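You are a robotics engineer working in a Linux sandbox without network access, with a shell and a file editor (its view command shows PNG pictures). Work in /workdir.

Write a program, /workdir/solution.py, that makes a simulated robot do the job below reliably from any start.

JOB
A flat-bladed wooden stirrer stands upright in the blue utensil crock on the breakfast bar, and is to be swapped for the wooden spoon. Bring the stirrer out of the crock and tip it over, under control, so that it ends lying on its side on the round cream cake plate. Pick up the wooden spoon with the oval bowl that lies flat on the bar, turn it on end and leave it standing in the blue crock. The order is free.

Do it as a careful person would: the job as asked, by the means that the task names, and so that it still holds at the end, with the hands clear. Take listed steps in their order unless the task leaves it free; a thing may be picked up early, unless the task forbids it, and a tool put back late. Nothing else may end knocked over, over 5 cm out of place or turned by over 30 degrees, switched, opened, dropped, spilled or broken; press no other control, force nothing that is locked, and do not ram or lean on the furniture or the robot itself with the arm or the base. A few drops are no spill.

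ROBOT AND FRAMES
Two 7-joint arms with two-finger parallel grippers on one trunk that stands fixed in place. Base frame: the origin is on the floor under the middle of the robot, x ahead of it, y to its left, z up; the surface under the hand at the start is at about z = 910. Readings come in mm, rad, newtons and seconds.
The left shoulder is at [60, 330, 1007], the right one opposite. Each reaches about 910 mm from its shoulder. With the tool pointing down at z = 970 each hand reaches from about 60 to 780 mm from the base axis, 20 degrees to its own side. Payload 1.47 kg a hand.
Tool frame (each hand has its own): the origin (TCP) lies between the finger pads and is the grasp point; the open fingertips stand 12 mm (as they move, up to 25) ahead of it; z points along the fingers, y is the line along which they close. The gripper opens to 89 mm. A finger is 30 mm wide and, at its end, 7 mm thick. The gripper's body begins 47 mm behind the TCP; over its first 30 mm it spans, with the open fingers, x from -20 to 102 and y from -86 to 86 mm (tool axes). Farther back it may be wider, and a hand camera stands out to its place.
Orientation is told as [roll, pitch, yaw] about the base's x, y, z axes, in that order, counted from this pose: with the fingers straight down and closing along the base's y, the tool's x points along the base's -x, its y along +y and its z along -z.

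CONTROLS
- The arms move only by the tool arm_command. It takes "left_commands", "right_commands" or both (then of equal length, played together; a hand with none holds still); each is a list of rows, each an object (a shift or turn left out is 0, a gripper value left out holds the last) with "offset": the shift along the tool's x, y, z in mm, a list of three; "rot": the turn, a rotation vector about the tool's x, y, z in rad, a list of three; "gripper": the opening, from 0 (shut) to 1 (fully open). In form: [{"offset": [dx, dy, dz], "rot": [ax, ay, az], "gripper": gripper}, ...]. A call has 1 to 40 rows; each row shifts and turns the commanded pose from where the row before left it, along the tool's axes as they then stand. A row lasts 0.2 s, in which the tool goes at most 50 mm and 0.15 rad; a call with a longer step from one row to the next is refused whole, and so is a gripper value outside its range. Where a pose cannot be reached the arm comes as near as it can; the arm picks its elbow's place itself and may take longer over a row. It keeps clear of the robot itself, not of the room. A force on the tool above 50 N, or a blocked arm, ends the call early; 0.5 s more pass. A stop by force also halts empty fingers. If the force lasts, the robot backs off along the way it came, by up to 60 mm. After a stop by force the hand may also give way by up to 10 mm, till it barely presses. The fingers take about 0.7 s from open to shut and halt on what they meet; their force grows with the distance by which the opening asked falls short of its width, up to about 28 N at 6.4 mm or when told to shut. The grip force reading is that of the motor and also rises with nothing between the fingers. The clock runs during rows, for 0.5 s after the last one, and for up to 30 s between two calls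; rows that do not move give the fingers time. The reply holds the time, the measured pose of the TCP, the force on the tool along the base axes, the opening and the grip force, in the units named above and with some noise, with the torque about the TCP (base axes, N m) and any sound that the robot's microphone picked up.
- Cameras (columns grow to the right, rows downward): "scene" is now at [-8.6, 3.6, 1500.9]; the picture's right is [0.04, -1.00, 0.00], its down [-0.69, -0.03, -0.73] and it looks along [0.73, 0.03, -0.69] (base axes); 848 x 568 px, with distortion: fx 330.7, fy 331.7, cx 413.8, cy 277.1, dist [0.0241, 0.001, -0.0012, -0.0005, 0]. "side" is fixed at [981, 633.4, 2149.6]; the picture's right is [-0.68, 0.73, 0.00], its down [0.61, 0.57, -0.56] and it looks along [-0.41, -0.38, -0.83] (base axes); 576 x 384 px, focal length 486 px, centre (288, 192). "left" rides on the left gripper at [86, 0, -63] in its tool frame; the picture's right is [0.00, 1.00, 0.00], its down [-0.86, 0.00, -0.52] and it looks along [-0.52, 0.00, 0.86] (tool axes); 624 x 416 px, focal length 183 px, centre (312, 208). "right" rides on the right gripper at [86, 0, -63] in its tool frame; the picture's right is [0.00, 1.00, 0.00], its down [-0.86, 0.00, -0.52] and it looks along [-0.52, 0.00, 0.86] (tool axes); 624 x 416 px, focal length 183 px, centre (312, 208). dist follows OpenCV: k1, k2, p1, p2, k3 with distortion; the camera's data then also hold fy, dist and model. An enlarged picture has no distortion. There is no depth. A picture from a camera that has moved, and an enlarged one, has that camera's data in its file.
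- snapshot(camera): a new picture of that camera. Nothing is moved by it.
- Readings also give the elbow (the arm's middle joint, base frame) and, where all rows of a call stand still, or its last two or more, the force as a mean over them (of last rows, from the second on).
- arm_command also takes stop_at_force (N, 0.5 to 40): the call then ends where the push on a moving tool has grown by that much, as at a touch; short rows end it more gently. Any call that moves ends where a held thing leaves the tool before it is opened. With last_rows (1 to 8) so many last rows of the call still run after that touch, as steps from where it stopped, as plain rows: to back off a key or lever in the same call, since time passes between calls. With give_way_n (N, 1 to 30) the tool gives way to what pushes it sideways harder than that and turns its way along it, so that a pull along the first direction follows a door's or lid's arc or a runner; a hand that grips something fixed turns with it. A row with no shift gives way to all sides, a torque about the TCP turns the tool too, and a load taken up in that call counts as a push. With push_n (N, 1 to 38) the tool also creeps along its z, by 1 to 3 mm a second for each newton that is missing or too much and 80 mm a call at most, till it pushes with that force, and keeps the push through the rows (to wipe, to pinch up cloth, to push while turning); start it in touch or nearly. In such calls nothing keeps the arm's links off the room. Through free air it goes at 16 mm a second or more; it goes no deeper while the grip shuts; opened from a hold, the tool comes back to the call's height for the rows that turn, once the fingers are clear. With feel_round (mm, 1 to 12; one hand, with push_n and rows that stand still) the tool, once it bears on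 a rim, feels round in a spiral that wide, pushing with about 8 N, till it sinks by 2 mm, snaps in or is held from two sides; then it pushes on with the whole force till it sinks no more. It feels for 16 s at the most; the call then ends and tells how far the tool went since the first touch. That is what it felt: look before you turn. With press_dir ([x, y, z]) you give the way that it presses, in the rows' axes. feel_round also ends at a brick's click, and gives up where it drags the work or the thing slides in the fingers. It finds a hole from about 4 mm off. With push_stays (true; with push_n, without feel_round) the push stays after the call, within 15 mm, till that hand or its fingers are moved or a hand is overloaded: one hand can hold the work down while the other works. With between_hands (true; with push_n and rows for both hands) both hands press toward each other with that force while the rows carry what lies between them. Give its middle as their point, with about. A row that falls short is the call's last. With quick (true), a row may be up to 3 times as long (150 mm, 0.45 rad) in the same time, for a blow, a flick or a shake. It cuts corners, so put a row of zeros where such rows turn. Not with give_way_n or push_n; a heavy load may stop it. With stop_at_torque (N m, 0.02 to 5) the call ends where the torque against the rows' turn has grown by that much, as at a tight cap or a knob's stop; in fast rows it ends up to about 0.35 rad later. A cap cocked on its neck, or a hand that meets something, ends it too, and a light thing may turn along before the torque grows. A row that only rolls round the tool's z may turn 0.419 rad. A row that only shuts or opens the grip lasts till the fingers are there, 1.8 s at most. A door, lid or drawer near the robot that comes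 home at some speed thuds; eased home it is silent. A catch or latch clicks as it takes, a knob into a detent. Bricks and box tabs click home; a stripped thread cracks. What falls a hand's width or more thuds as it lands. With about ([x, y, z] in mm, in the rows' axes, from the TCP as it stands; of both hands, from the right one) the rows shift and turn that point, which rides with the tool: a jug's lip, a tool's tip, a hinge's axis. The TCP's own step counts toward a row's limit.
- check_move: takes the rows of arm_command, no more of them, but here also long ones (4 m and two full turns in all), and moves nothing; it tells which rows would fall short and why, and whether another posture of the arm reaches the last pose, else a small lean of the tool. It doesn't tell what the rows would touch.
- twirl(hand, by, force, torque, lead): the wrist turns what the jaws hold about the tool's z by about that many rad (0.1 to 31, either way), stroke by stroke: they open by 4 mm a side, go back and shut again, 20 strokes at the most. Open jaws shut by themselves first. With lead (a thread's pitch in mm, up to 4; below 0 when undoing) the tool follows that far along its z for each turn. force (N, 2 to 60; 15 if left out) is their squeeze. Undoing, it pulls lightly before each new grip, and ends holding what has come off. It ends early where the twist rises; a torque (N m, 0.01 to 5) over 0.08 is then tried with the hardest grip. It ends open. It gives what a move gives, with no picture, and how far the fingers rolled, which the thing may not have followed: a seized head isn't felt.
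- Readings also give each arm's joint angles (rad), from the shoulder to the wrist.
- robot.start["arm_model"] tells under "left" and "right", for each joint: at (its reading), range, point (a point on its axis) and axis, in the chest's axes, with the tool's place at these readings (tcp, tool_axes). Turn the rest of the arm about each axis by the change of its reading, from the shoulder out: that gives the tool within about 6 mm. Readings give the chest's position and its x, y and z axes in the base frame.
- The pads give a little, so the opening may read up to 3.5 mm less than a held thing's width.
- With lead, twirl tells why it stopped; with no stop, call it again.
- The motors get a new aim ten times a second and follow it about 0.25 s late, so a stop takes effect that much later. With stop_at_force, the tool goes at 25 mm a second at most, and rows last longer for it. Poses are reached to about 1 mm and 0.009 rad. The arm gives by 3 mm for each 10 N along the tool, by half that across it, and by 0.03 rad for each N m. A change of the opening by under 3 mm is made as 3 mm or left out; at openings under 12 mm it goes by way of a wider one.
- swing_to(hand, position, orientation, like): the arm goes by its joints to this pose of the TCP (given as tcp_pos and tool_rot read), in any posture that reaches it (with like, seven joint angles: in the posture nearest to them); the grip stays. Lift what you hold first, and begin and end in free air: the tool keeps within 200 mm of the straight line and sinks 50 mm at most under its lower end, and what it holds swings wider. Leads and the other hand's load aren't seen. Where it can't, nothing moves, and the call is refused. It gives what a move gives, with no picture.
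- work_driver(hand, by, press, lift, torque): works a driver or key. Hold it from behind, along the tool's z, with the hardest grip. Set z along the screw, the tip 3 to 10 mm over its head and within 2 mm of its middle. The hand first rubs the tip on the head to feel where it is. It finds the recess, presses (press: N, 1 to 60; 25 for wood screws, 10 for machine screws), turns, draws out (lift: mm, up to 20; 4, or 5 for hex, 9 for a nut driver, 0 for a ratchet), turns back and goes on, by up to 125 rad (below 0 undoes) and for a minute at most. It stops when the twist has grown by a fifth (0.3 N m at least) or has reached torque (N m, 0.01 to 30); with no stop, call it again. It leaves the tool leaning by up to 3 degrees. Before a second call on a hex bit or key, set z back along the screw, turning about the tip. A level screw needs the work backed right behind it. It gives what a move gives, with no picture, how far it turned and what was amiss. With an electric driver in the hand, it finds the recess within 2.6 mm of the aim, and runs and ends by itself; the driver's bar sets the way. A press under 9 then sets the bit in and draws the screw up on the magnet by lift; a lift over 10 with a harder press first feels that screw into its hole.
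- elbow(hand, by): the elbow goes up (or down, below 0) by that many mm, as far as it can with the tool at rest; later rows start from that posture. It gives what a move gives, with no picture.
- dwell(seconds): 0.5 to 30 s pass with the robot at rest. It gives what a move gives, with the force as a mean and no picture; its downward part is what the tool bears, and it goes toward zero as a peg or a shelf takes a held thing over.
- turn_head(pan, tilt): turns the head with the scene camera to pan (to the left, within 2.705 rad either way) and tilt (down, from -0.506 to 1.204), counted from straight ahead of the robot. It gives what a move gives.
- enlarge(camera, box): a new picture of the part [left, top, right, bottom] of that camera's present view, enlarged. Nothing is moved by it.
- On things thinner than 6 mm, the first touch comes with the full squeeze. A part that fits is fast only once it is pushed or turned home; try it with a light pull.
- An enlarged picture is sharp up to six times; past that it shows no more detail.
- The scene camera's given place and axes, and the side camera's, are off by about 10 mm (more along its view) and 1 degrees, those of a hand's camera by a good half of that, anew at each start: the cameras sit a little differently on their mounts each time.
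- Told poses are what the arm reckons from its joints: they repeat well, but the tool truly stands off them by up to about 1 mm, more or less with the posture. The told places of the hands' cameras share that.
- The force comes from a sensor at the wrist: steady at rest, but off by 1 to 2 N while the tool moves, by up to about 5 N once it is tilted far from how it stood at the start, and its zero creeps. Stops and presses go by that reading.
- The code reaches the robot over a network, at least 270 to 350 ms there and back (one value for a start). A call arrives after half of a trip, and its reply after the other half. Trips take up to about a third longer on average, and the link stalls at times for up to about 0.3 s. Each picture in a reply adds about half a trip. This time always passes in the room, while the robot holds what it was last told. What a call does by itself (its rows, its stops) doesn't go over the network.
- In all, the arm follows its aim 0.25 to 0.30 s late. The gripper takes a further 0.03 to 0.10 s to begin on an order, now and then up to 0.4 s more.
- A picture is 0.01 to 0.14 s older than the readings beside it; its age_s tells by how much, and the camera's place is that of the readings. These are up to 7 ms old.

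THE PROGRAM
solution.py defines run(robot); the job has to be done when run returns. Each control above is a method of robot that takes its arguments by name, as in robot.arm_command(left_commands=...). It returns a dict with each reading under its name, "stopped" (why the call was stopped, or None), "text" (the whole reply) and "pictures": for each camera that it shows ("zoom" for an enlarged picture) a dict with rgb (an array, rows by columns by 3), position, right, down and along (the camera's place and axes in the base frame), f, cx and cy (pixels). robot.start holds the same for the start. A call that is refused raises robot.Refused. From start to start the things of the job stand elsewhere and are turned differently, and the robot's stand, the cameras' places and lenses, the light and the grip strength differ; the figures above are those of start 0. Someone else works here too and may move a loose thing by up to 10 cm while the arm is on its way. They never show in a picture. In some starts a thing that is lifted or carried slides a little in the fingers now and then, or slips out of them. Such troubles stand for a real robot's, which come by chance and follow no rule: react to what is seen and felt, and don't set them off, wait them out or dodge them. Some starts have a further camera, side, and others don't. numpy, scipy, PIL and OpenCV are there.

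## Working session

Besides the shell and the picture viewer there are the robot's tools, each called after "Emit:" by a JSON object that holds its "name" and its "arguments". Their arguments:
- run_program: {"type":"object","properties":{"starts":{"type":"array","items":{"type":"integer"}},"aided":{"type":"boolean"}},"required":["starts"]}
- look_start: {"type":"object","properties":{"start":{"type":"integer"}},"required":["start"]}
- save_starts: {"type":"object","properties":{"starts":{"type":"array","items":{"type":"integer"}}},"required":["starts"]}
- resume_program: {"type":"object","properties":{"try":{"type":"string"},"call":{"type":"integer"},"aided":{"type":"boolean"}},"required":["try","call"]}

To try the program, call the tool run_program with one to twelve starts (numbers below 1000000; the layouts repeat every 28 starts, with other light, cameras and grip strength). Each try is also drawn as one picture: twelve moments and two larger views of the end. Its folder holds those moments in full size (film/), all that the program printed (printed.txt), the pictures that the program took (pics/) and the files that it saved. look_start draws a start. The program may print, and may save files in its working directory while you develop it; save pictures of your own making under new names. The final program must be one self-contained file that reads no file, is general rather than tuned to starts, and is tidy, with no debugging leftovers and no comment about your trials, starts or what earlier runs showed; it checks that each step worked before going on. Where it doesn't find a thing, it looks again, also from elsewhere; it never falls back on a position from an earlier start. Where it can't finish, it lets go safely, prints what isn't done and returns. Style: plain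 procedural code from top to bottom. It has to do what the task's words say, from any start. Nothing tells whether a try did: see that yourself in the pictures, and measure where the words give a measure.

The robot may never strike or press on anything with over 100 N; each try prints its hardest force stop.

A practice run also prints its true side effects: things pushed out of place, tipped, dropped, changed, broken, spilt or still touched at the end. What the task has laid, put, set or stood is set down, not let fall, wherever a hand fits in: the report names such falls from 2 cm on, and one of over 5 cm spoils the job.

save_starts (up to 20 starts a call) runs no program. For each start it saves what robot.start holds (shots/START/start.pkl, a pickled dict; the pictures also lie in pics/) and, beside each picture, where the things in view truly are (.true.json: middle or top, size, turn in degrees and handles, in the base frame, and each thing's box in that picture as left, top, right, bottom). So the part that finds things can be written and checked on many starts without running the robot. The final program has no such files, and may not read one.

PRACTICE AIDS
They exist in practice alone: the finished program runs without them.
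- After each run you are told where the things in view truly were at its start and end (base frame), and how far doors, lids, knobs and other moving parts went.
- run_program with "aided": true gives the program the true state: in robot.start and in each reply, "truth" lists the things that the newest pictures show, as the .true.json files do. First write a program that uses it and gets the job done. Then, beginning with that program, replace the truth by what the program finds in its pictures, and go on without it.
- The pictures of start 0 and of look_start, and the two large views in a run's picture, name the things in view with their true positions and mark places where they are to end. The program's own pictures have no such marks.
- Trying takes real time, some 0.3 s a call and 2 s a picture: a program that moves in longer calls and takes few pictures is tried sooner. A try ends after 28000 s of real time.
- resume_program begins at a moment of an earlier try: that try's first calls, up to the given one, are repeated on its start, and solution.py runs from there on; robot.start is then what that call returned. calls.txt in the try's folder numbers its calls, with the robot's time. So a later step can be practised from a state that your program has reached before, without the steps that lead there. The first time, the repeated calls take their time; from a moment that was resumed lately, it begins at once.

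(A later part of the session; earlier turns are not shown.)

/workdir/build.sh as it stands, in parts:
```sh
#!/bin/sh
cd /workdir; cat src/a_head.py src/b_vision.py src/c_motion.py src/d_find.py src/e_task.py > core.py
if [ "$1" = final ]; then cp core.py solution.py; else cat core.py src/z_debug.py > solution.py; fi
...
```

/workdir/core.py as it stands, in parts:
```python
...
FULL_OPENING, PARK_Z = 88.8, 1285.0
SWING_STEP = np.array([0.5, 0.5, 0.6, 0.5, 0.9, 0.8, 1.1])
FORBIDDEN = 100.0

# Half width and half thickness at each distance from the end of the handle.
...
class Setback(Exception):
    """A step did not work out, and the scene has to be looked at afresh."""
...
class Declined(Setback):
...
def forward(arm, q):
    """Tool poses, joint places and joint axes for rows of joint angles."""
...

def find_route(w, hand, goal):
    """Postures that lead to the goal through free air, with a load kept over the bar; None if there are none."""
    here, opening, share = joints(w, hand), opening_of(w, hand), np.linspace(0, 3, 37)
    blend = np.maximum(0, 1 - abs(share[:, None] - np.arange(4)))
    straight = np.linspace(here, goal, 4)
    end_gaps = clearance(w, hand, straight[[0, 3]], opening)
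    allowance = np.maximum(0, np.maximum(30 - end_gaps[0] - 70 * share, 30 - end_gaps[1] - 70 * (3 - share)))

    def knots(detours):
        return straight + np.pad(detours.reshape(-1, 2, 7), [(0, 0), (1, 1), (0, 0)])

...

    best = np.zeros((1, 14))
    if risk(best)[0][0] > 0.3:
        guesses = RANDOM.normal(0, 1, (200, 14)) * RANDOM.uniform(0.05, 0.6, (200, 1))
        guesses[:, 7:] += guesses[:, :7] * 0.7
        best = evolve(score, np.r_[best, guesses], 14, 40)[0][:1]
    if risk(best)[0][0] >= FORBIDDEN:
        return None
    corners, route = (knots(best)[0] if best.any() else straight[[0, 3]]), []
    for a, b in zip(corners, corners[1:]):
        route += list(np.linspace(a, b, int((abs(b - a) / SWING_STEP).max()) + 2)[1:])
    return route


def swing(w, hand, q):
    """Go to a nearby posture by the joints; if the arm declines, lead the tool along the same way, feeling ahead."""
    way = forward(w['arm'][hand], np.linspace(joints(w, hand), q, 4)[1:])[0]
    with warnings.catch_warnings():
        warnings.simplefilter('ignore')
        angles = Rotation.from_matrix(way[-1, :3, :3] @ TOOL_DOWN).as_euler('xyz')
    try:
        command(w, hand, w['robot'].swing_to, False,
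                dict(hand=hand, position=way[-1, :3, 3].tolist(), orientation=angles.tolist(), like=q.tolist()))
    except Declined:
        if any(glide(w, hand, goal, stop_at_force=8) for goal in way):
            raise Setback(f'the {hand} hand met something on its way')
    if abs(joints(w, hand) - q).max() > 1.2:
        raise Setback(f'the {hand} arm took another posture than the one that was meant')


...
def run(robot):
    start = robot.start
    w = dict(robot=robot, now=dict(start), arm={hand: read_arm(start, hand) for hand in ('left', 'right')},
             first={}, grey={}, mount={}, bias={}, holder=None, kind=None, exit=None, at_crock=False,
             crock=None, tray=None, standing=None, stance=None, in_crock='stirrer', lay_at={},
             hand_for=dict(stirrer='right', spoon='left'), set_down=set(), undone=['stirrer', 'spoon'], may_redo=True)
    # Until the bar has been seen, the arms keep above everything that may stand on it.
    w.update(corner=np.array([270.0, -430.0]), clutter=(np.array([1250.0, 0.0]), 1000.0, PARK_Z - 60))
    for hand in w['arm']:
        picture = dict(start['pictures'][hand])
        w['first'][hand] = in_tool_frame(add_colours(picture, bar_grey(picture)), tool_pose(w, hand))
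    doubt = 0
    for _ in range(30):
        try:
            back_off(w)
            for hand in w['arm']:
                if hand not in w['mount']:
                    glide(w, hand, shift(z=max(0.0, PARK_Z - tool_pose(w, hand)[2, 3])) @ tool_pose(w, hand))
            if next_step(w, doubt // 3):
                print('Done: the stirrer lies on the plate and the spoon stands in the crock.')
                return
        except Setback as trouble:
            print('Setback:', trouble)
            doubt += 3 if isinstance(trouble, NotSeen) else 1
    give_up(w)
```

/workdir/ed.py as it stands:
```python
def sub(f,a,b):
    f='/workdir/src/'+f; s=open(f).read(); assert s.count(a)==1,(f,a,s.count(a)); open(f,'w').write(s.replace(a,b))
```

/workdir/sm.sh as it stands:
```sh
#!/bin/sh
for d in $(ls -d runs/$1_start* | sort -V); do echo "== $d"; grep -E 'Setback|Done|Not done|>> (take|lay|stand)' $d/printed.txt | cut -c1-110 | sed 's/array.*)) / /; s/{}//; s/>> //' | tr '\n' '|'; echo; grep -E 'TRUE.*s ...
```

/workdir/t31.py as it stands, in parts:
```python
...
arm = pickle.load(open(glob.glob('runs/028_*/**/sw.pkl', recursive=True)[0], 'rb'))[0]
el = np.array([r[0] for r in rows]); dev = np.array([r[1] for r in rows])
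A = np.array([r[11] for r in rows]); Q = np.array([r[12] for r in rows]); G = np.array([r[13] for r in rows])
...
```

```bash
cd /workdir && cat > t32.py <<'E'
exec(open('t31.py').read().split("feat = {}")[0])
bad = (el > 30) | (el < 0)
S = np.linspace(0, 1, 13)
def paths(A, Q):
    way = A[:, None] + (Q - A)[:, None] * S[:, None]
    t, p, x = forward(arm, way.reshape(-1, 7))
    return t.reshape(len(A), len(S), 4, 4), p.reshape(len(A), len(S), 7, 3)
t, p = paths(A, Q)
def auc(x): 
    r = x.argsort().argsort(); return (r[bad].mean() - (bad.sum() - 1) / 2) / (~bad).sum()
feat = {}
T = t[:, :, 2, 3]
pts = {f'j{i}': p[:, :, i, 2] for i in range(2, 7)}
for d in (-50, -100, -150, -200, -250): pts[f't{d}'] = T + d * t[:, :, 2, 2]
for k, z in pts.items():
    feat[k + ' rel'] = z.min(1) - z[:, 0] - np.minimum(0, T[:, -1] - T[:, 0])
    feat[k + ' vs tcp goal'] = z.min(1) - np.minimum(z[:, 0], T[:, -1])
    feat[k + ' vs tcp'] = z.min(1) - np.minimum(T[:, 0], T[:, -1])
    feat[k + ' own'] = z.min(1) - z[:, 0]
    feat[k + ' own2'] = z.min(1) - np.minimum(z[:, 0], z[:, -1])
for k in sorted(feat, key=lambda k: -abs(auc(feat[k]) - 0.5))[:8]:
    print(k, round(auc(feat[k]), 3), np.percentile(feat[k][bad], [0, 10, 50, 80, 90, 100]), np.percentile(feat[k][~bad], [0, 1, 10, 50, 90, 100]))
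print(arm['point'] - arm['point'][1])
k = sorted(feat, key=lambda k: -abs(auc(feat[k]) - 0.5))[0]
o = np.argsort(feat[k])[:90]
for i in o: print(round(feat[k][i]), 'BAD' if bad[i] else '   ', round(dev[i], 2) , np.round(T[i, [0, -1]]), np.round(p[i, [0, -1], 4, 2]), np.round(p[i, [0, -1], 6, 2]), np.round(p[i, [0, -1], 3, 2]), None if el[i] < 0 else np.round(forward(arm, G[i][None])[1][0, [3, 4, 6], 2]))
E
python t32.py
```

```text
34
j4 rel 0.019 [-159.66 -101.2   -75.32  -64.99  -61.86    0.  ] [-106.66  -58.31  -27.11    0.     67.91  173.63]
j5 rel 0.019 [-159.66 -101.2   -75.32  -64.99  -61.86    0.  ] [-106.66  -58.31  -27.11    0.     67.91  173.63]
t-200 rel 0.032 [-144.52  -77.12  -52.3   -44.73  -33.39    0.  ] [-79.47 -44.66 -15.73   0.    53.14 137.25]
t-250 rel 0.034 [-180.65  -97.2   -70.87  -56.36  -49.81    0.  ] [-104.53  -58.83  -23.04    0.     63.41  165.31]
j6 rel 0.039 [-108.28  -57.75  -37.15  -28.36  -25.37    0.  ] [-55.8  -32.41  -9.66   0.    41.73 102.78]
t-150 rel 0.04 [-108.39  -57.84  -37.24  -28.45  -25.44    0.  ] [-55.9  -32.45  -9.68   0.    41.76 102.94]
t-100 rel 0.05 [-72.26 -38.45 -24.18 -15.06  -2.15   0.  ] [-37.27 -21.58  -5.62   0.    28.92  69.06]
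j4 own 0.099 [-198.85 -122.18  -81.81  -66.52  -63.68    0.  ] [-209.92 -145.5   -73.49    0.      0.      0.  ]
[[  0.     0.     0.  ]
 [  0.     0.     0.  ]
 [-50.02 -41.58 285.7 ]
 [-12.8   -6.29 297.3 ]
 [193.88 192.42 500.  ]
 [193.88 192.42 500.  ]
 [249.1  244.8  403.  ]]
-160 BAD nan [1369. 1330.] [1572. 1373.] [1502. 1354.] [1304. 1270.] None
-107     1.08 [1417. 1438.] [1434. 1328.] [1470. 1415.] [1293. 1269.] [1262. 1380. 1415.]
-105 BAD 3.05 [1476. 1485.] [1396. 1291.] [1441. 1406.] [1295. 1298.] [1302. 1408. 1405.]
-104 BAD nan [1409. 1353.] [1536. 1376.] [1517. 1391.] [1300. 1283.] None
-104 BAD nan [1403. 1417.] [1522. 1419.] [1506. 1441.] [1291. 1303.] None
-96 BAD 2.48 [1356. 1344.] [1334. 1226.] [1375. 1317.] [1291. 1233.] [1227. 1346. 1317.]
-95 BAD nan [1408. 1411.] [1587. 1491.] [1531. 1478.] [1305. 1288.] None
-95 BAD 2.5 [1337. 1365.] [1433. 1338.] [1431. 1394.] [1302. 1302.] [1245. 1475. 1395.]
-93 BAD nan [1490. 1467.] [1593. 1476.] [1586. 1516.] [1300. 1290.] None
-93 BAD nan [1492. 1467.] [1570. 1452.] [1577. 1498.] [1304. 1297.] None
-93 BAD 1.78 [1499. 1476.] [1463. 1346.] [1522. 1441.] [1303. 1303.] [1295. 1396. 1441.]
-92     0.96 [1388. 1416.] [1414. 1322.] [1446. 1404.] [1274. 1292.] [1289. 1369. 1405.]
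-86 BAD 1.12 [1508. 1433.] [1460. 1299.] [1524. 1395.] [1300. 1295.] [1265. 1355. 1395.]
-84 BAD 1.22 [1406. 1393.] [1302. 1205.] [1369. 1318.] [1303. 1304.] [1290. 1214. 1316.]
-83 BAD 3.11 [1341. 1319.] [1242. 1138.] [1327. 1248.] [1301. 1266.] [1266. 1271. 1250.]
-83 BAD 1.56 [1373. 1391.] [1419. 1336.] [1439. 1403.] [1300. 1304.] [1269. 1367. 1403.]
-81 BAD 1.59 [1348. 1353.] [1352. 1271.] [1393. 1349.] [1304. 1303.] [1287. 1330. 1349.]
-79 BAD 1.18 [1360. 1339.] [1432. 1332.] [1442. 1379.] [1303. 1303.] [1267. 1449. 1482.]
-76 BAD 2.74 [1331. 1378.] [1307. 1231.] [1357. 1332.] [1286. 1290.] [1263. 1356. 1333.]
-75 BAD 1.29 [1374. 1369.] [1410. 1331.] [1429. 1391.] [1304. 1302.] [1298. 1348. 1390.]
-73     0.04 [1311. 1316.] [1417. 1344.] [1406. 1375.] [1305. 1304.] [1304. 1344. 1375.]
-73 BAD nan [1379. 1388.] [1544. 1471.] [1504. 1475.] [1305. 1287.] None
-71 BAD 1.26 [1491. 1531.] [1518. 1447.] [1473. 1489.] [1267. 1288.] [1301. 1466. 1489.]
-71 BAD 1.0 [1418. 1528.] [1369. 1298.] [1405. 1416.] [1289. 1253.] [1239. 1310. 1415.]
-71 BAD 2.31 [1491. 1489.] [1490. 1417.] [1534. 1475.] [1302. 1289.] [1271. 1431. 1475.]
-70 BAD nan [1452. 1398.] [1538. 1414.] [1538. 1449.] [1299. 1265.] None
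-69     0.02 [1311. 1300.] [1546. 1466.] [1458. 1426.] [1303. 1289.] [1290. 1466. 1426.]
-69     0.84 [1466. 1433.] [1424. 1322.] [1481. 1411.] [1301. 1274.] [1272. 1348. 1412.]
-68 BAD nan [1384. 1377.] [1492. 1417.] [1483. 1439.] [1287. 1278.] None
-68     0.47 [1409. 1400.] [1409. 1332.] [1447. 1402.] [1296. 1268.] [1268. 1346. 1403.]
-67     0.02 [1319. 1325.] [1547. 1479.] [1463. 1444.] [1305. 1303.] [1303. 1479. 1443.]
-67 BAD nan [1436. 1441.] [1527. 1460.] [1526. 1495.] [1293. 1290.] None
-66 BAD 0.69 [1424. 1463.] [1321. 1255.] [1399. 1371.] [1247. 1264.] [1204. 1282. 1371.]
-65 BAD 3.16 [1347. 1357.] [1472. 1407.] [1446. 1392.] [1305. 1304.] [1248. 1440. 1391.]
-65 BAD nan [1383. 1409.] [1437. 1373.] [1449. 1421.] [1297. 1281.] None
-64 BAD 3.21 [1331. 1325.] [1273. 1203.] [1322. 1288.] [1287. 1271.] [1290. 1327. 1288.]
-64     0.5 [1463. 1519.] [1503. 1439.] [1521. 1514.] [1297. 1269.] [1266. 1446. 1515.]
-63     0.89 [1367. 1394.] [1526. 1463.] [1490. 1473.] [1304. 1286.] [1286. 1466. 1473.]
-63 BAD 1.22 [1503. 1504.] [1521. 1458.] [1556. 1521.] [1296. 1304.] [1268. 1465. 1521.]
-62     0.33 [1436. 1409.] [1502. 1413.] [1515. 1438.] [1301. 1304.] [1304. 1414. 1437.]
-61 BAD 1.54 [1490. 1507.] [1401. 1340.] [1478. 1448.] [1293. 1298.] [1265. 1391. 1448.]
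-61 BAD 0.82 [1325. 1333.] [1225. 1163.] [1310. 1272.] [1305. 1305.] [1302. 1165. 1272.]
-61     0.44 [1353. 1341.] [1376. 1304.] [1410. 1361.] [1290. 1288.] [1285. 1316. 1359.]
-61     0.15 [1412. 1310.] [1578. 1415.] [1538. 1403.] [1303. 1303.] [1304. 1416. 1403.]
-60     0.03 [1341. 1407.] [1519. 1459.] [1472. 1472.] [1297. 1281.] [1281. 1459. 1473.]
-60     0.32 [1315. 1331.] [1520. 1460.] [1436. 1420.] [1303. 1272.] [1273. 1462. 1420.]
-60     0.41 [1452. 1403.] [1495. 1386.] [1499. 1393.] [1298. 1295.] [1295. 1386. 1394.]
-59     0.15 [1475. 1485.] [1487. 1428.] [1526. 1495.] [1286. 1298.] [1298. 1429. 1495.]
-58     0.04 [1313. 1348.] [1531. 1473.] [1443. 1439.] [1300. 1283.] [1283. 1474. 1440.]
-58     0.01 [1350. 1433.] [1580. 1522.] [1498. 1512.] [1303. 1302.] [1302. 1522. 1511.]
-56     0.0 [1404. 1464.] [1535. 1479.] [1513. 1516.] [1289. 1271.] [1271. 1479. 1516.]
-56     0.02 [1368. 1384.] [1525. 1469.] [1487. 1455.] [1291. 1284.] [1283. 1470. 1456.]
-56     0.04 [1517. 1534.] [1450. 1394.] [1479. 1480.] [1304. 1303.] [1304. 1394. 1480.]
-56     0.02 [1407. 1481.] [1370. 1314.] [1430. 1422.] [1304. 1302.] [1301. 1314. 1421.]
-55     0.03 [1504. 1422.] [1574. 1437.] [1573. 1444.] [1303. 1287.] [1287. 1437. 1445.]
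-54     0.05 [1430. 1422.] [1407. 1345.] [1461. 1409.] [1304. 1259.] [1259. 1343. 1409.]
-54     0.04 [1306. 1391.] [1527. 1473.] [1437. 1452.] [1297. 1277.] [1276. 1474. 1453.]
-54     0.02 [1527. 1509.] [1493. 1420.] [1552. 1501.] [1302. 1304.] [1304. 1419. 1500.]
-54     0.02 [1349. 1396.] [1435. 1382.] [1438. 1429.] [1294. 1274.] [1274. 1382. 1429.]
-54     0.03 [1418. 1393.] [1518. 1439.] [1514. 1459.] [1302. 1304.] [1304. 1441. 1461.]
-54     0.02 [1309. 1330.] [1349. 1295.] [1371. 1354.] [1282. 1252.] [1252. 1295. 1354.]
-53     0.01 [1383. 1379.] [1486. 1429.] [1480. 1449.] [1281. 1267.] [1267. 1429. 1449.]
-53     0.01 [1486. 1453.] [1323. 1238.] [1420. 1358.] [1305. 1304.] [1304. 1238. 1358.]
-52     0.05 [1460. 1318.] [1332. 1138.] [1421. 1250.] [1304. 1291.] [1291. 1137. 1249.]
-52     0.01 [1329. 1333.] [1261. 1208.] [1309. 1294.] [1295. 1304.] [1304. 1208. 1294.]
-52     0.04 [1328. 1379.] [1539. 1487.] [1462. 1451.] [1298. 1281.] [1281. 1485. 1450.]
-52     0.1 [1520. 1485.] [1418. 1331.] [1503. 1435.] [1272. 1283.] [1283. 1328. 1432.]
-52     0.12 [1468. 1331.] [1569. 1381.] [1563. 1384.] [1303. 1302.] [1302. 1382. 1385.]
-52     0.01 [1453. 1446.] [1284. 1225.] [1384. 1344.] [1303. 1304.] [1304. 1225. 1343.]
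-52     0.0 [1426. 1432.] [1567. 1515.] [1536. 1504.] [1298. 1304.] [1304. 1515. 1504.]
-52 BAD 0.58 [1489. 1455.] [1431. 1345.] [1475. 1418.] [1271. 1210.] [1286. 1366. 1418.]
-51     0.01 [1409. 1422.] [1430. 1379.] [1465. 1441.] [1298. 1287.] [1287. 1380. 1442.]
-50     0.01 [1426. 1456.] [1523. 1473.] [1508. 1492.] [1300. 1304.] [1304. 1472. 1491.]
-50     0.03 [1424. 1394.] [1414. 1333.] [1452. 1402.] [1304. 1305.] [1305. 1331. 1400.]
-49     0.01 [1318. 1314.] [1228. 1174.] [1303. 1273.] [1297. 1259.] [1257. 1171. 1270.]
-49     0.1 [1300. 1340.] [1341. 1292.] [1366. 1356.] [1302. 1285.] [1285. 1291. 1355.]
-49     0.12 [1460. 1408.] [1378. 1276.] [1451. 1371.] [1299. 1287.] [1287. 1277. 1372.]
-48     0.13 [1371. 1347.] [1316. 1243.] [1348. 1311.] [1293. 1298.] [1298. 1244. 1312.]
-48     0.08 [1419. 1420.] [1507. 1459.] [1506. 1485.] [1304. 1303.] [1303. 1460. 1486.]
-48     0.08 [1310. 1376.] [1382. 1334.] [1391. 1394.] [1287. 1302.] [1302. 1334. 1394.]
-48     0.01 [1440. 1548.] [1554. 1506.] [1541. 1557.] [1297. 1304.] [1304. 1507. 1557.]
-47     0.23 [1335. 1377.] [1548. 1500.] [1476. 1479.] [1302. 1297.] [1297. 1500. 1478.]
-47     0.02 [1372. 1311.] [1438. 1329.] [1437. 1364.] [1290. 1264.] [1265. 1329. 1363.]
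-47     0.25 [1320. 1325.] [1516. 1470.] [1456. 1439.] [1291. 1299.] [1299. 1469. 1438.]
-46     0.05 [1306. 1360.] [1232. 1186.] [1303. 1289.] [1281. 1301.] [1301. 1186. 1289.]
-46     0.07 [1395. 1424.] [1466. 1421.] [1473. 1447.] [1286. 1300.] [1300. 1420. 1446.]
-46     0.03 [1348. 1412.] [1492. 1446.] [1464. 1473.] [1303. 1275.] [1276. 1448. 1475.]
-46     0.02 [1302. 1388.] [1257. 1211.] [1320. 1322.] [1304. 1279.] [1279. 1211. 1322.]
-45     0.1 [1384. 1382.] [1497. 1449.] [1482. 1462.] [1304. 1302.] [1302. 1451. 1463.]
-45     0.1 [1416. 1405.] [1510. 1453.] [1508. 1475.] [1302. 1301.] [1301. 1455. 1476.]
```

```bash
cd /workdir && cat > t33.py <<'E'
exec(open('t32.py').read().split("for k in sorted(feat")[0])
f = feat['j4 rel']
for i in np.where((f > -56) & ((el > 12) | (el < 0) | (dev > 0.45)))[0]:
    print(round(f[i]), round(el[i]), round(dev[i], 2), round(feat['j3 rel'][i]), np.round(T[i, [0, -1]]), round(T[i].min()), np.round(p[i, [0, -1], 4, 2]), A[i], Q[i], G[i])
print(np.sort(feat['j3 rel'][~bad])[:10])
E
python t33.py
```

```text
34
-52 140 0.58 -28 [1489. 1455.] 1432 [1431. 1345.] [-2.04 -0.42  1.73  1.2   1.58  0.4  -0.46] [-1.75 -0.87  1.2   1.61  1.68 -0.   -0.24] [-1.65 -0.29  1.69  1.52  1.41 -0.55 -0.57]
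61 2 0.46 92 [1545. 1453.] 1453 [1385. 1354.] [ 0.15  0.01  0.09  1.53  0.27 -0.37  0.47] [-0.16 -0.18  0.13  1.83 -0.33 -0.21  1.14] [-0.03 -0.18  0.09  1.84  0.12 -0.21  0.68]
42 13 0.09 77 [1505. 1428.] 1428 [1428. 1394.] [ 2.15 -0.45 -1.1   1.54 -2.42  0.47  1.08] [ 1.84 -0.34 -0.89  1.71 -1.97  0.8   1.56] [ 1.75 -0.3  -0.84  1.71 -1.95  0.76  1.58]
0 15 0.08 -4 [1422. 1452.] 1422 [1384. 1404.] [-1.63 -0.43  1.51  1.48  2.38  0.39 -1.57] [-1.43 -0.46  1.52  1.39  2.03  0.4  -1.26] [-1.44 -0.39  1.59  1.37  2.    0.33 -1.3 ]
0 77 0.5 0 [1321. 1324.] 1321 [1271. 1313.] [-1.26  0.53  1.78  1.89  2.66  0.67  2.88] [-1.44  0.15  1.65  1.76  2.22  0.6   2.42] [-1.29  0.46  1.78  1.9   2.65  0.69  2.93]
0 17 0.07 0 [1323. 1425.] 1323 [1274. 1371.] [-1.29  0.46  1.78  1.9   2.65  0.69  2.93] [-1.05  0.14  1.73  1.61  2.37  0.58  2.17] [-0.98  0.21  1.71  1.59  2.36  0.53  2.1 ]
[-52.14 -46.16 -42.48 -37.45 -33.58 -32.48 -30.73 -29.7  -29.38 -28.75]
```

```bash
cd /workdir && python - <<'E'
from ed import sub
sub('c_motion.py', '''def find_route(w, hand, goal):
''', '''def split_swing(w, hand, a, b):
    """Postures from a to b in steps so short that the arm takes them as told; its wrist may sink but little in one."""
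    for count in range(int((abs(b - a) / SWING_STEP / w['stride']).max()) + 2, 40):
        tool, points, _ = forward(w['arm'][hand], np.linspace(a, b, count))
        if (np.minimum(0, np.diff(tool[:, 2, 3])) - np.diff(points[:, 4, 2])).max() < WRIST_SINK * w['stride']:
            break
    return list(np.linspace(a, b, count)[1:])


def find_route(w, hand, goal):
''')
sub('c_motion.py', '''    corners, route = (knots(best)[0] if best.any() else straight[[0, 3]]), []
    for a, b in zip(corners, corners[1:]):
        route += list(np.linspace(a, b, int((abs(b - a) / SWING_STEP).max()) + 2)[1:])
    return route
''', '''    corners = knots(best)[0] if best.any() else straight[[0, 3]]
    return [posture for a, b in zip(corners, corners[1:]) for posture in split_swing(w, hand, a, b)]
''')
sub('c_motion.py', '''> 1.2:
        raise Setback(f'the {hand} arm took''', '''> 1.2:
        w['stride'] = max(0.4, 0.7 * w['stride'])
        raise Setback(f'the {hand} arm took''')
sub('a_head.py', '''SWING_STEP = np.array([0.5, 0.5, 0.6, 0.5, 0.9, 0.8, 1.1])
''', '''SWING_STEP = np.array([0.5, 0.5, 0.6, 0.5, 0.9, 0.8, 1.1])
WRIST_SINK = 38.0                                       # in one swing, beyond what the TCP sinks
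''')
sub('e_task.py', "exit=None, at_crock=False,\n", "exit=None, at_crock=False, stride=1.0,\n")
E
./build.sh; cat fake.py | head -80; awk 'length > 120' core.py
```

```text
1099 solution.py
# kinematic stand-in for the robot, with perfect perception, to test the planner offline
import sys,time,numpy as np,core as C
from core import *
from common import load
np.set_printoptions(suppress=True, precision=2, linewidth=200)
class Fake:
    class Refused(Exception): pass
    def __init__(s,d):
        s.start=d; s.arm={h:read_arm(d,h) for h in ('left','right')}; s.q={h:np.array(d[h+'_joint angles']) for h in s.arm}; s.o={h:88.8 for h in s.arm}; s.n=0
    def reply(s):
        r={'stopped':None,'time':0}; s.n+=1
        for h in s.arm:
            m=forward(s.arm[h],s.q[h][None])[0][0]
            with warnings.catch_warnings():
                warnings.simplefilter('ignore'); r[h+'_tool_rot']=Rotation.from_matrix(m[:3,:3]@TOOL_DOWN).as_euler('xyz')
            r[h+'_tcp_pos']=m[:3,3]; r[h+'_joint angles']=s.q[h]; r[h+'_opening']=s.o[h]
        return r
    def swing_to(s,hand,position,orientation,like): s.q[hand]=np.array(like); return s.reply()
    def turn_head(s,**k): pass
    def arm_command(s,**k):
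        for h in s.arm:
            m=forward(s.arm[h],s.q[h][None])[0][0]
            for row in k.get(h+'_commands',[]):
                d=np.eye(4); d[:3,3]=row.get('offset',[0,0,0]); d[:3,:3]=Rotation.from_rotvec(row.get('rot',[0,0,0])).as_matrix(); m=m@d
                s.q[h]=inverse(s.arm[h],m[None],s.q[h][None],4)[0][0]
                if 'gripper' in row: s.o[h]=max(11,row['gripper']*88.8)
        return s.reply()
SH={0:(0,0),1:(-50,0),2:(0,0),3:(-50,-50),4:(50,50),5:(0,0),6:(50,0),7:(0,-50),8:(0,0),9:(-50,-50),10:(50,0),11:(50,50),12:(0,0),13:(0,0),14:(50,0),15:(-50,0),16:(0,0),17:(0,-50),18:(-50,-50),19:(-50,0),20:(0,0),21:(0,-50),22:(-50,0),23:(-50,0),24:(50,-50),25:(50,50),26:(0,50),27:(50,0)}
def trial(s,jit=0):
    d,T=load(s); sh=np.array(SH[s%28],float); rng=np.random.default_rng(s+100*jit); out=[]; J=lambda n:rng.uniform(-1,1,n)*(jit>0)
    while True:
        crock=T['crock']+70*J(2); plate=T['plate']+50*J(2)*(jit>=10); sp=np.r_[T['spoon']['c'][:2]+70*J(2),916,T['spoon']['yaw']+180*J(1),0]
        ends=sp[:2]+np.linspace(-150,150,11)[:,None]*heading(sp[3])[:2]
        if norm(crock-plate)>200 and norm(crock-sh-[750,-265])>220 and crock[0]>390+sh[0] and norm(ends-crock).min()>85 and norm(plate-sh-[750,-265])>275 and (plate>sh+[420,-380]).all() or not jit: break
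    stance=np.array([T['stirrer']['yaw']+180*J(1)[0],49,28,0,90])
    if jit>=20: stance[2:]=[rng.choice([-43,0]),0,rng.uniform(0,180)]
    W=dict(stand=standing_pose(crock,stance),lying=dict(spoon=sp))
    if jit>=30:
        W['stand']=None
        while True:
            r=np.r_[rng.uniform([380,-300],[650,150])+sh,916,rng.uniform(-180,180),0]; ends=r[:2]+np.linspace(-150,150,11)[:,None]*heading(r[3])[:2]
            if norm(ends-crock).min()>70 and norm(ends-sh-[750,-265]).min()>160 and norm(ends-plate).min()>130: break
        W['lying']['stirrer']=r
    def survey(w,cam):
        w.update(crock=crock,plate=plate,corner=np.array([325,-480])+sh,clutter=(np.array([750,-265])+sh,155,1060))
        w['standing']=W['stand']; w['bias']={'scene':0}; return dict(W['lying'])
    def close_on(w,hand,kind,place):
        CL(w,hand,kind,place)
        if W['lying'].pop(kind,None) is None: W['stand']=None
    def let_go(w,hand):
        m=tool_pose(w,hand)@held_pose(w['grip'])
        if m[2,0]>0.7: W['stand']=m
        else: W['lying'][w['kind']]=np.r_[(m@shift(149))[:3,3],azimuth_of(m[:3,0]),0]
        LG(w,hand)
    C.survey=survey; C.look=lambda *a:0; C.look_closer=lambda *a:0; C.find_mount=lambda *a:np.zeros(3); C.find_crock=lambda *a:crock; C.find_plate=lambda *a:plate; C.find_standing=lambda *a:W['stand']
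    C.refit_lying=lambda p,k,*a:(W['lying'][k],1); C.measure_load=lambda *a:None; C.close_on=close_on; C.let_go=let_go
    def travel(w,hand,stages,price):
        n=w['robot'].n; r=TR(w,hand,stages,price); q=joints(w,hand); walk=q[None]; g=[]
        for a,b in zip(stages[:,r],stages[1:,r]):
            for t in np.linspace(0.2,1,5): walk=inverse(w['arm'][hand],between(a,b,t)[None],walk,5)[0]; g.append(np.r_[clearance(w,hand,walk,opening_of(w,hand),True)[0],awkwardness(w['arm'][hand],walk)[0]])
        if len(stages)>1: out.append(f"  {hand} {w['kind'] if w['holder'] else 'empty'} n={w['robot'].n-n} price={price[r]:.1f} gap0={clearance(w,hand,q[None],opening_of(w,hand))[0]:.0f} gap={np.min(g,0)[0]:.0f} awk={np.max(g,0)[1]:.1f} q={q} z={stages[2,r,:3,2]} x={stages[2,r,:3,0]}")
        return r
    C.travel=travel
    f=Fake(d); t=time.time(); print('start',s,np.round(crock),np.round(sp),stance,W['lying'].get('stirrer',''),end=' '); C.run(f); print('\n'.join(out)); print('  calls',f.n,round(time.time()-t,1),flush=True)
TR=C.travel; CL=C.close_on; LG=C.let_go
if __name__=='__main__':
    jit=int(sys.argv[1])
    for s in sys.argv[2:]: trial(int(s),jit)
```

Emit:
{"name": "run_program", "arguments": {"starts": [6316,2816,2803,2832,2861,2890,2919,2948,2978,3007,3036,3065], "aided": true}}

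```text
start 6316: the program ran to its end; ended at 213 s after 123 calls; force stops 0; side effects: none; picture: runs/029_start6316/film.png
truly, at the start (base frame, mm): wooden spatula middle [752.0, 128.0, 1068.0], turned -52.0 degrees; cake plate middle [465.0, -345.0, 919.0], turned 180.0 degrees; wooden spoon middle [485.0, 304.0, 918.0], turned 162.0 degrees; honey pot middle [647.0, -264.0, 975.0], turned 180.0 degrees; oil cruet middle [716.0, -178.0, 985.0], turned 180.0 degrees
truly, at the end (base frame, mm): wooden spatula middle [466.0, -345.0, 933.0], turned 70.0 degrees; cake plate middle [465.0, -345.0, 919.0], turned 180.0 degrees; wooden spoon middle [682.0, 190.0, 1068.0], turned 157.0 degrees; honey pot middle [647.0, -264.0, 975.0], turned 180.0 degrees
truly, parts that move: frother button slides from 0 (shut) to 2 (open) mm: -0 at the start, -0 to -0 on the way, -0 at the end

start 2816: the program ran to its end; ended at 217 s after 122 calls; force stops 0; side effects: none; picture: runs/029_start2816/film.png
truly, at the start (base frame, mm): wooden spatula middle [752.0, 128.0, 1068.0], turned -52.0 degrees; cake plate middle [465.0, -345.0, 919.0], turned 180.0 degrees; wooden spoon middle [485.0, 304.0, 918.0], turned 162.0 degrees
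truly, at the end (base frame, mm): wooden spatula middle [466.0, -339.0, 933.0], turned 70.0 degrees; cake plate middle [465.0, -345.0, 919.0], turned 180.0 degrees; wooden spoon middle [681.0, 184.0, 1063.0], turned 144.0 degrees; honey pot middle [647.0, -264.0, 975.0], turned 180.0 degrees

start 2803: the program ran to its end; ended at 194 s after 108 calls; force stops 0; side effects: none; picture: runs/029_start2803/film.png
truly, at the start (base frame, mm): wooden spatula middle [462.0, -74.0, 1068.0], turned -145.0 degrees; cake plate middle [415.0, -395.0, 919.0], turned 180.0 degrees; wooden spoon middle [456.0, 351.0, 918.0], turned 23.0 degrees; utensil crock middle [504.0, -50.0, 990.0], turned -11.0 degrees; honey pot middle [597.0, -314.0, 975.0], turned 180.0 degrees; oil cruet middle [666.0, -228.0, 985.0], turned 180.0 degrees; pepper grinder middle [675.0, -291.0, 979.0], turned 180.0 degrees
truly, at the end (base frame, mm): wooden spatula middle [418.0, -393.0, 933.0], turned 70.0 degrees; cake plate middle [415.0, -395.0, 919.0], turned 180.0 degrees; wooden spoon middle [524.0, -4.0, 1067.0], turned 70.0 degrees; honey pot middle [597.0, -314.0, 975.0], turned 180.0 degrees; utensil crock middle [504.0, -50.0, 990.0], turned -11.0 degrees; pepper grinder middle [675.0, -291.0, 979.0], turned 180.0 degrees; oil cruet middle [666.0, -228.0, 985.0], turned 180.0 degrees
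truly, parts that move: frother button slides from 0 (shut) to 2 (open) mm: -0 at the start, -0 to -0 on the way, -0 at the end

start 2832: the program ran to its end; ended at 207 s after 117 calls; force stops 0; side effects: none; picture: runs/029_start2832/film.png
truly, at the start (base frame, mm): wooden spatula middle [534.0, -1.0, 1068.0], turned -110.0 degrees; cake plate middle [515.0, -295.0, 919.0], turned 180.0 degrees; wooden spoon middle [606.0, 485.0, 918.0], turned -96.0 degrees; utensil crock middle [555.0, 42.0, 990.0], turned 24.0 degrees
truly, at the end (base frame, mm): wooden spatula middle [515.0, -298.0, 933.0], turned -80.0 degrees; cake plate middle [515.0, -295.0, 919.0], turned -180.0 degrees; wooden spoon middle [562.0, 90.0, 1068.0], turned 75.0 degrees; honey pot middle [697.0, -214.0, 975.0], turned 180.0 degrees

start 2861: the program ran to its end; ended at 282 s after 161 calls; force stops 0; side effects: none; picture: runs/029_start2861/film.png
truly, at the start (base frame, mm): wooden spatula middle [547.0, 28.0, 1068.0], turned -93.0 degrees; cake plate middle [444.0, -330.0, 919.0], turned 87.0 degrees; wooden spoon middle [476.0, 451.0, 918.0], turned -118.0 degrees; utensil crock middle [555.0, 75.0, 990.0], turned 41.0 degrees
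truly, at the end (base frame, mm): wooden spatula middle [444.0, -327.0, 933.0], turned 60.0 degrees; cake plate middle [444.0, -330.0, 919.0], turned 87.0 degrees; wooden spoon middle [556.0, 125.0, 1068.0], turned 89.0 degrees; honey pot middle [647.0, -264.0, 975.0], turned 180.0 degrees

start 2890: the program ran to its end; ended at 195 s after 113 calls; force stops 0; side effects: none; picture: runs/029_start2890/film.png
truly, at the start (base frame, mm): wooden spatula middle [504.0, -7.0, 1068.0], turned 150.0 degrees; cake plate middle [500.0, -328.0, 919.0], turned 93.0 degrees; wooden spoon middle [643.0, 317.0, 918.0], turned -45.0 degrees; utensil crock middle [543.0, -35.0, 990.0], turned -76.0 degrees
truly, at the end (base frame, mm): wooden spatula middle [500.0, -326.0, 933.0], turned 80.0 degrees; cake plate middle [500.0, -328.0, 919.0], turned 93.0 degrees; wooden spoon middle [558.0, 12.0, 1068.0], turned 75.0 degrees; utensil crock middle [543.0, -35.0, 990.0], turned -76.0 degrees; honey pot middle [697.0, -263.0, 975.0], turned 180.0 degrees

start 2919: the program ran to its end; ended at 241 s after 143 calls; force stops 0; side effects: none; picture: runs/029_start2919/film.png
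truly, at the start (base frame, mm): wooden spatula middle [465.0, 50.0, 1068.0], turned -32.0 degrees; cake plate middle [456.0, -371.0, 919.0], turned -180.0 degrees; wooden spoon middle [592.0, 311.0, 918.0], turned -53.0 degrees; utensil crock middle [427.0, 80.0, 990.0], turned 102.0 degrees; honey pot middle [647.0, -264.0, 975.0], turned 180.0 degrees; oil cruet middle [716.0, -178.0, 985.0], turned 180.0 degrees; pepper grinder middle [725.0, -241.0, 979.0], turned 180.0 degrees
truly, at the end (base frame, mm): wooden spatula middle [456.0, -370.0, 933.0], turned 111.0 degrees; cake plate middle [456.0, -371.0, 919.0], turned -180.0 degrees; wooden spoon middle [437.0, 129.0, 1068.0], turned 74.0 degrees; honey pot middle [647.0, -264.0, 975.0], turned 180.0 degrees; utensil crock middle [427.0, 80.0, 990.0], turned 102.0 degrees

start 2948: the program ran to its end; ended at 250 s after 136 calls; force stops 0; side effects: none; picture: runs/029_start2948/film.png
truly, at the start (base frame, mm): wooden spatula middle [437.0, 3.0, 1068.0], turned -29.0 degrees; cake plate middle [465.0, -345.0, 919.0], turned 180.0 degrees; wooden spoon middle [653.0, 493.0, 918.0], turned 103.0 degrees; utensil crock middle [398.0, 31.0, 990.0], turned 105.0 degrees
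truly, at the end (base frame, mm): wooden spatula middle [466.0, -345.0, 933.0], turned 70.0 degrees; cake plate middle [465.0, -345.0, 919.0], turned 180.0 degrees; wooden spoon middle [418.0, 74.0, 1069.0], turned 58.0 degrees; honey pot middle [647.0, -264.0, 975.0], turned 180.0 degrees; utensil crock middle [399.0, 31.0, 990.0], turned 106.0 degrees

start 2978: the program ran to its end; ended at 198 s after 114 calls; force stops 0; side effects: none; picture: runs/029_start2978/film.png
truly, at the start (base frame, mm): wooden spatula middle [711.0, 38.0, 1068.0], turned -68.0 degrees; cake plate middle [515.0, -345.0, 919.0], turned -180.0 degrees; wooden spoon middle [557.0, 394.0, 918.0], turned -12.0 degrees; honey pot middle [697.0, -263.0, 975.0], turned 180.0 degrees; utensil crock middle [698.0, 84.0, 990.0], turned 66.0 degrees
truly, at the end (base frame, mm): wooden spatula middle [512.0, -348.0, 933.0], turned 70.0 degrees; cake plate middle [515.0, -345.0, 919.0], turned -180.0 degrees; wooden spoon middle [689.0, 133.0, 1067.0], turned 105.0 degrees; honey pot middle [697.0, -263.0, 975.0], turned 180.0 degrees

start 3007: the program ran to its end; ended at 208 s after 115 calls; force stops 0; side effects: none; picture: runs/029_start3007/film.png
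truly, at the start (base frame, mm): wooden spatula middle [436.0, 56.0, 1068.0], turned -158.0 degrees; cake plate middle [489.0, -211.0, 919.0], turned -98.0 degrees; wooden spoon middle [771.0, 390.0, 918.0], turned 124.0 degrees; utensil crock middle [482.0, 69.0, 990.0], turned -24.0 degrees; honey pot middle [697.0, -263.0, 975.0], turned 180.0 degrees
truly, at the end (base frame, mm): wooden spatula middle [489.0, -206.0, 933.0], turned 90.0 degrees; cake plate middle [489.0, -211.0, 919.0], turned -98.0 degrees; wooden spoon middle [443.0, 39.0, 1067.0], turned -140.0 degrees; honey pot middle [697.0, -263.0, 975.0], turned 180.0 degrees; utensil crock middle [482.0, 69.0, 990.0], turned -24.0 degrees

start 3036: the program ran to its end; ended at 253 s after 139 calls; force stops 0; side effects: none; picture: runs/029_start3036/film.png
truly, at the start (base frame, mm): wooden spatula middle [601.0, 65.0, 1068.0], turned -7.0 degrees; cake plate middle [434.0, -236.0, 919.0], turned -2.0 degrees; wooden spoon middle [643.0, 381.0, 918.0], turned 147.0 degrees; utensil crock middle [554.0, 76.0, 990.0], turned 127.0 degrees
truly, at the end (base frame, mm): wooden spatula middle [437.0, -233.0, 933.0], turned 80.0 degrees; cake plate middle [434.0, -236.0, 919.0], turned -2.0 degrees; wooden spoon middle [517.0, 46.0, 1068.0], turned -145.0 degrees; honey pot middle [647.0, -264.0, 975.0], turned 180.0 degrees

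start 3065: the program ran to its end; ended at 196 s after 117 calls; force stops 0; side effects: none; picture: runs/029_start3065/film.png
truly, at the start (base frame, mm): wooden spatula middle [367.0, 105.0, 1068.0], turned 140.0 degrees; cake plate middle [438.0, -316.0, 919.0], turned -80.0 degrees; wooden spoon middle [594.0, 463.0, 918.0], turned -49.0 degrees; utensil crock middle [400.0, 71.0, 990.0], turned -86.0 degrees
truly, at the end (base frame, mm): wooden spatula middle [440.0, -318.0, 933.0], turned -89.0 degrees; cake plate middle [438.0, -316.0, 919.0], turned -80.0 degrees; wooden spoon middle [413.0, 118.0, 1069.0], turned 72.0 degrees; honey pot middle [647.0, -263.0, 975.0], turned 180.0 degrees; utensil crock middle [400.0, 71.0, 990.0], turned -86.0 degrees
```

```bash
cd /workdir; ./sm.sh 029; grep -E 'POSTURE|LEANT|thud|sound' runs/029_*/printed.txt | cut -c1-220
```

```text
== runs/029_start2803
take_standing ('right',)  23.3|lay_down ('right',) {'on_plate': True} 64.2|take_lying ('left', 'spoon',   99.4|stand_in_crock ('left',)  136.3|Done: the stirrer lies on the plate and the spoon stands in the crock.|
      TRUE 91 wooden spoon [520.0, -14.0, 1069.0] 71.0 95 [919.0, 1218.0]|      TRUE 94 wooden spoon [524.0, -4.0, 1067.0] 70.0 101 [919.0, 1215.0]|
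== runs/029_start2816
take_standing ('right',)  17.5|lay_down ('right',) {'on_plate': True} 65.1|take_lying ('left', 'spoon',   103.0|stand_in_crock ('left',)  157.4|Done: the stirrer lies on the plate and the spoon stands in the crock.|
      TRUE 103 wooden spoon [691.0, 185.0, 1069.0] 156.0 96 [919.0, 1218.0]|      TRUE 106 wooden spoon [681.0, 184.0, 1063.0] 143.0 105 [915.0, 1211.0]|
== runs/029_start2832
take_standing ('right',)  19.6|lay_down ('right',) {'on_plate': True} 69.7|take_lying ('left', 'spoon',   112.5|stand_in_crock ('left',)  151.0|Done: the stirrer lies on the plate and the spoon stands in the crock.|
      TRUE 100 wooden spoon [560.0, 85.0, 1069.0] 77.0 95 [919.0, 1218.0]|      TRUE 103 wooden spoon [562.0, 90.0, 1068.0] 75.0 98 [919.0, 1217.0]|
== runs/029_start2861
take_standing ('right',)  20.4|lay_down ('right',) {'on_plate': True} 64.8|take_lying ('left', 'spoon',   104.3|Setback: the spoon slipped out of the left hand|take_lying ('left', 'spoon',   149.2|Setback: the spoon slipped out of the left hand|take_lying ('left', 'spoon',   194.4|stand_in_crock ('left',)  230.1|Done: the stirrer lies on the plate and the spoon stands in the crock.|
      TRUE 145 wooden spoon [555.0, 118.0, 1069.0] 90.0 96 [919.0, 1218.0]|      TRUE 148 wooden spoon [556.0, 125.0, 1068.0] 89.0 99 [919.0, 1217.0]|
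== runs/029_start2890
take_standing ('right',)  25.7|lay_down ('right',) {'on_plate': True} 63.8|take_lying ('left', 'spoon',   101.7|stand_in_crock ('left',)  141.2|Done: the stirrer lies on the plate and the spoon stands in the crock.|
      TRUE 96 wooden spoon [558.0, 9.0, 1068.0] 75.0 96 [919.0, 1218.0]|      TRUE 99 wooden spoon [558.0, 12.0, 1068.0] 75.0 97 [919.0, 1217.0]|
== runs/029_start2919
take_standing ('right',)  22.2|lay_down ('right',) {'on_plate': True} 62.7|take_lying ('left', 'spoon',   98.2|Setback: the spoon slipped out of the left hand|take_lying ('left', 'spoon',   156.1|stand_in_crock ('left',)  192.8|Done: the stirrer lies on the plate and the spoon stands in the crock.|
      TRUE 127 wooden spoon [436.0, 127.0, 1068.0] 75.0 97 [919.0, 1218.0]|      TRUE 130 wooden spoon [437.0, 129.0, 1068.0] 74.0 98 [919.0, 1217.0]|
== runs/029_start2948
take_standing ('right',)  20.8|lay_down ('right',) {'on_plate': True} 60.6|take_lying ('left', 'spoon',   98.2|stand_in_crock ('left',)  138.1|Setback: the spoon slipped out of the left hand|take_lying ('left', 'spoon',   156.0|stand_in_crock ('left',)  196.9|Done: the stirrer lies on the plate and the spoon stands in the crock.|
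      TRUE 119 wooden spoon [417.0, 75.0, 1085.0] 68.0 84 [936.0, 1235.0]|      TRUE 120 wooden spoon [417.0, 74.0, 1069.0] 69.0 84 [919.0, 1219.0]|
== runs/029_start2978
take_standing ('right',)  21.4|lay_down ('right',) {'on_plate': True} 69.4|take_lying ('left', 'spoon',   107.9|stand_in_crock ('left',)  146.1|Done: the stirrer lies on the plate and the spoon stands in the crock.|
      TRUE 100 wooden spoon [688.0, 133.0, 1069.0] 101.0 100 [920.0, 1219.0]|      TRUE 101 wooden spoon [690.0, 133.0, 1068.0] 106.0 100 [918.0, 1217.0]|
== runs/029_start3007
take_standing ('right',)  25.1|lay_down ('right',) {'on_plate': True} 66.6|take_lying ('left', 'spoon',   106.0|stand_in_crock ('left',)  146.2|Done: the stirrer lies on the plate and the spoon stands in the crock.|
      TRUE 95 wooden spoon [448.0, 43.0, 1069.0] -139.0 96 [919.0, 1218.0]|      TRUE 98 wooden spoon [443.0, 39.0, 1067.0] -140.0 99 [918.0, 1216.0]|
== runs/029_start3036
take_standing ('right',)  20.7|lay_down ('right',) {'on_plate': True} 60.6|take_lying ('left', 'spoon',   98.6|stand_in_crock ('left',)  139.4|Setback: the spoon slipped out of the left hand|take_lying ('left', 'spoon',   158.1|stand_in_crock ('left',)  195.7|Done: the stirrer lies on the plate and the spoon stands in the crock.|
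      TRUE 120 wooden spoon [518.0, 46.0, 1085.0] -147.0 81 [935.0, 1234.0]|      TRUE 121 wooden spoon [517.0, 46.0, 1068.0] -147.0 81 [919.0, 1217.0]|
== runs/029_start3065
take_standing ('right',)  20.8|lay_down ('right',) {'on_plate': True} 67.4|take_lying ('left', 'spoon',   108.1|stand_in_crock ('left',)  144.7|Done: the stirrer lies on the plate and the spoon stands in the crock.|
      TRUE 100 wooden spoon [413.0, 119.0, 1085.0] 76.0 96 [936.0, 1235.0]|      TRUE 101 wooden spoon [413.0, 118.0, 1069.0] 72.0 96 [919.0, 1218.0]|
== runs/029_start6316
take_standing ('right',)  19.8|lay_down ('right',) {'on_plate': True} 64.7|take_lying ('left', 'spoon',   102.5|stand_in_crock ('left',)  156.6|Done: the stirrer lies on the plate and the spoon stands in the crock.|
      TRUE 104 wooden spoon [685.0, 189.0, 1068.0] 156.0 97 [919.0, 1217.0]|      TRUE 107 wooden spoon [682.0, 190.0, 1068.0] 157.0 99 [919.0, 1216.0]|
runs/029_start2890/printed.txt:   POSTURE 4 [ 0.67  0.05 -0.23  0.96 -0.03  2.28 -2.1 ] [0.846, 0.058, -0.428, 0.96, -0.016, 2.285, -2.105]
runs/029_start2890/printed.txt:   POSTURE 5 [ 0.31 -0.01  0.06  0.95  0.08  2.25 -1.72] [0.813, -0.005, -0.445, 0.951, 0.08, 2.248, -1.724]
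runs/029_start2948/printed.txt:   POSTURE 80 [-0.14  0.08  0.04  1.39  1.19  1.91 -0.65] [-0.115, 0.038, -0.01, 1.482, 0.759, 1.606, -0.293]
runs/029_start2948/printed.txt:   NOTE 80 stopped (left hand): the held thing left the tool; the commanded pose is now the measured one ['heard: thud']
runs/029_start3036/printed.txt:   NOTE 80 stopped (left hand): the held thing left the tool; the commanded pose is now the measured one ['heard: thud']
```

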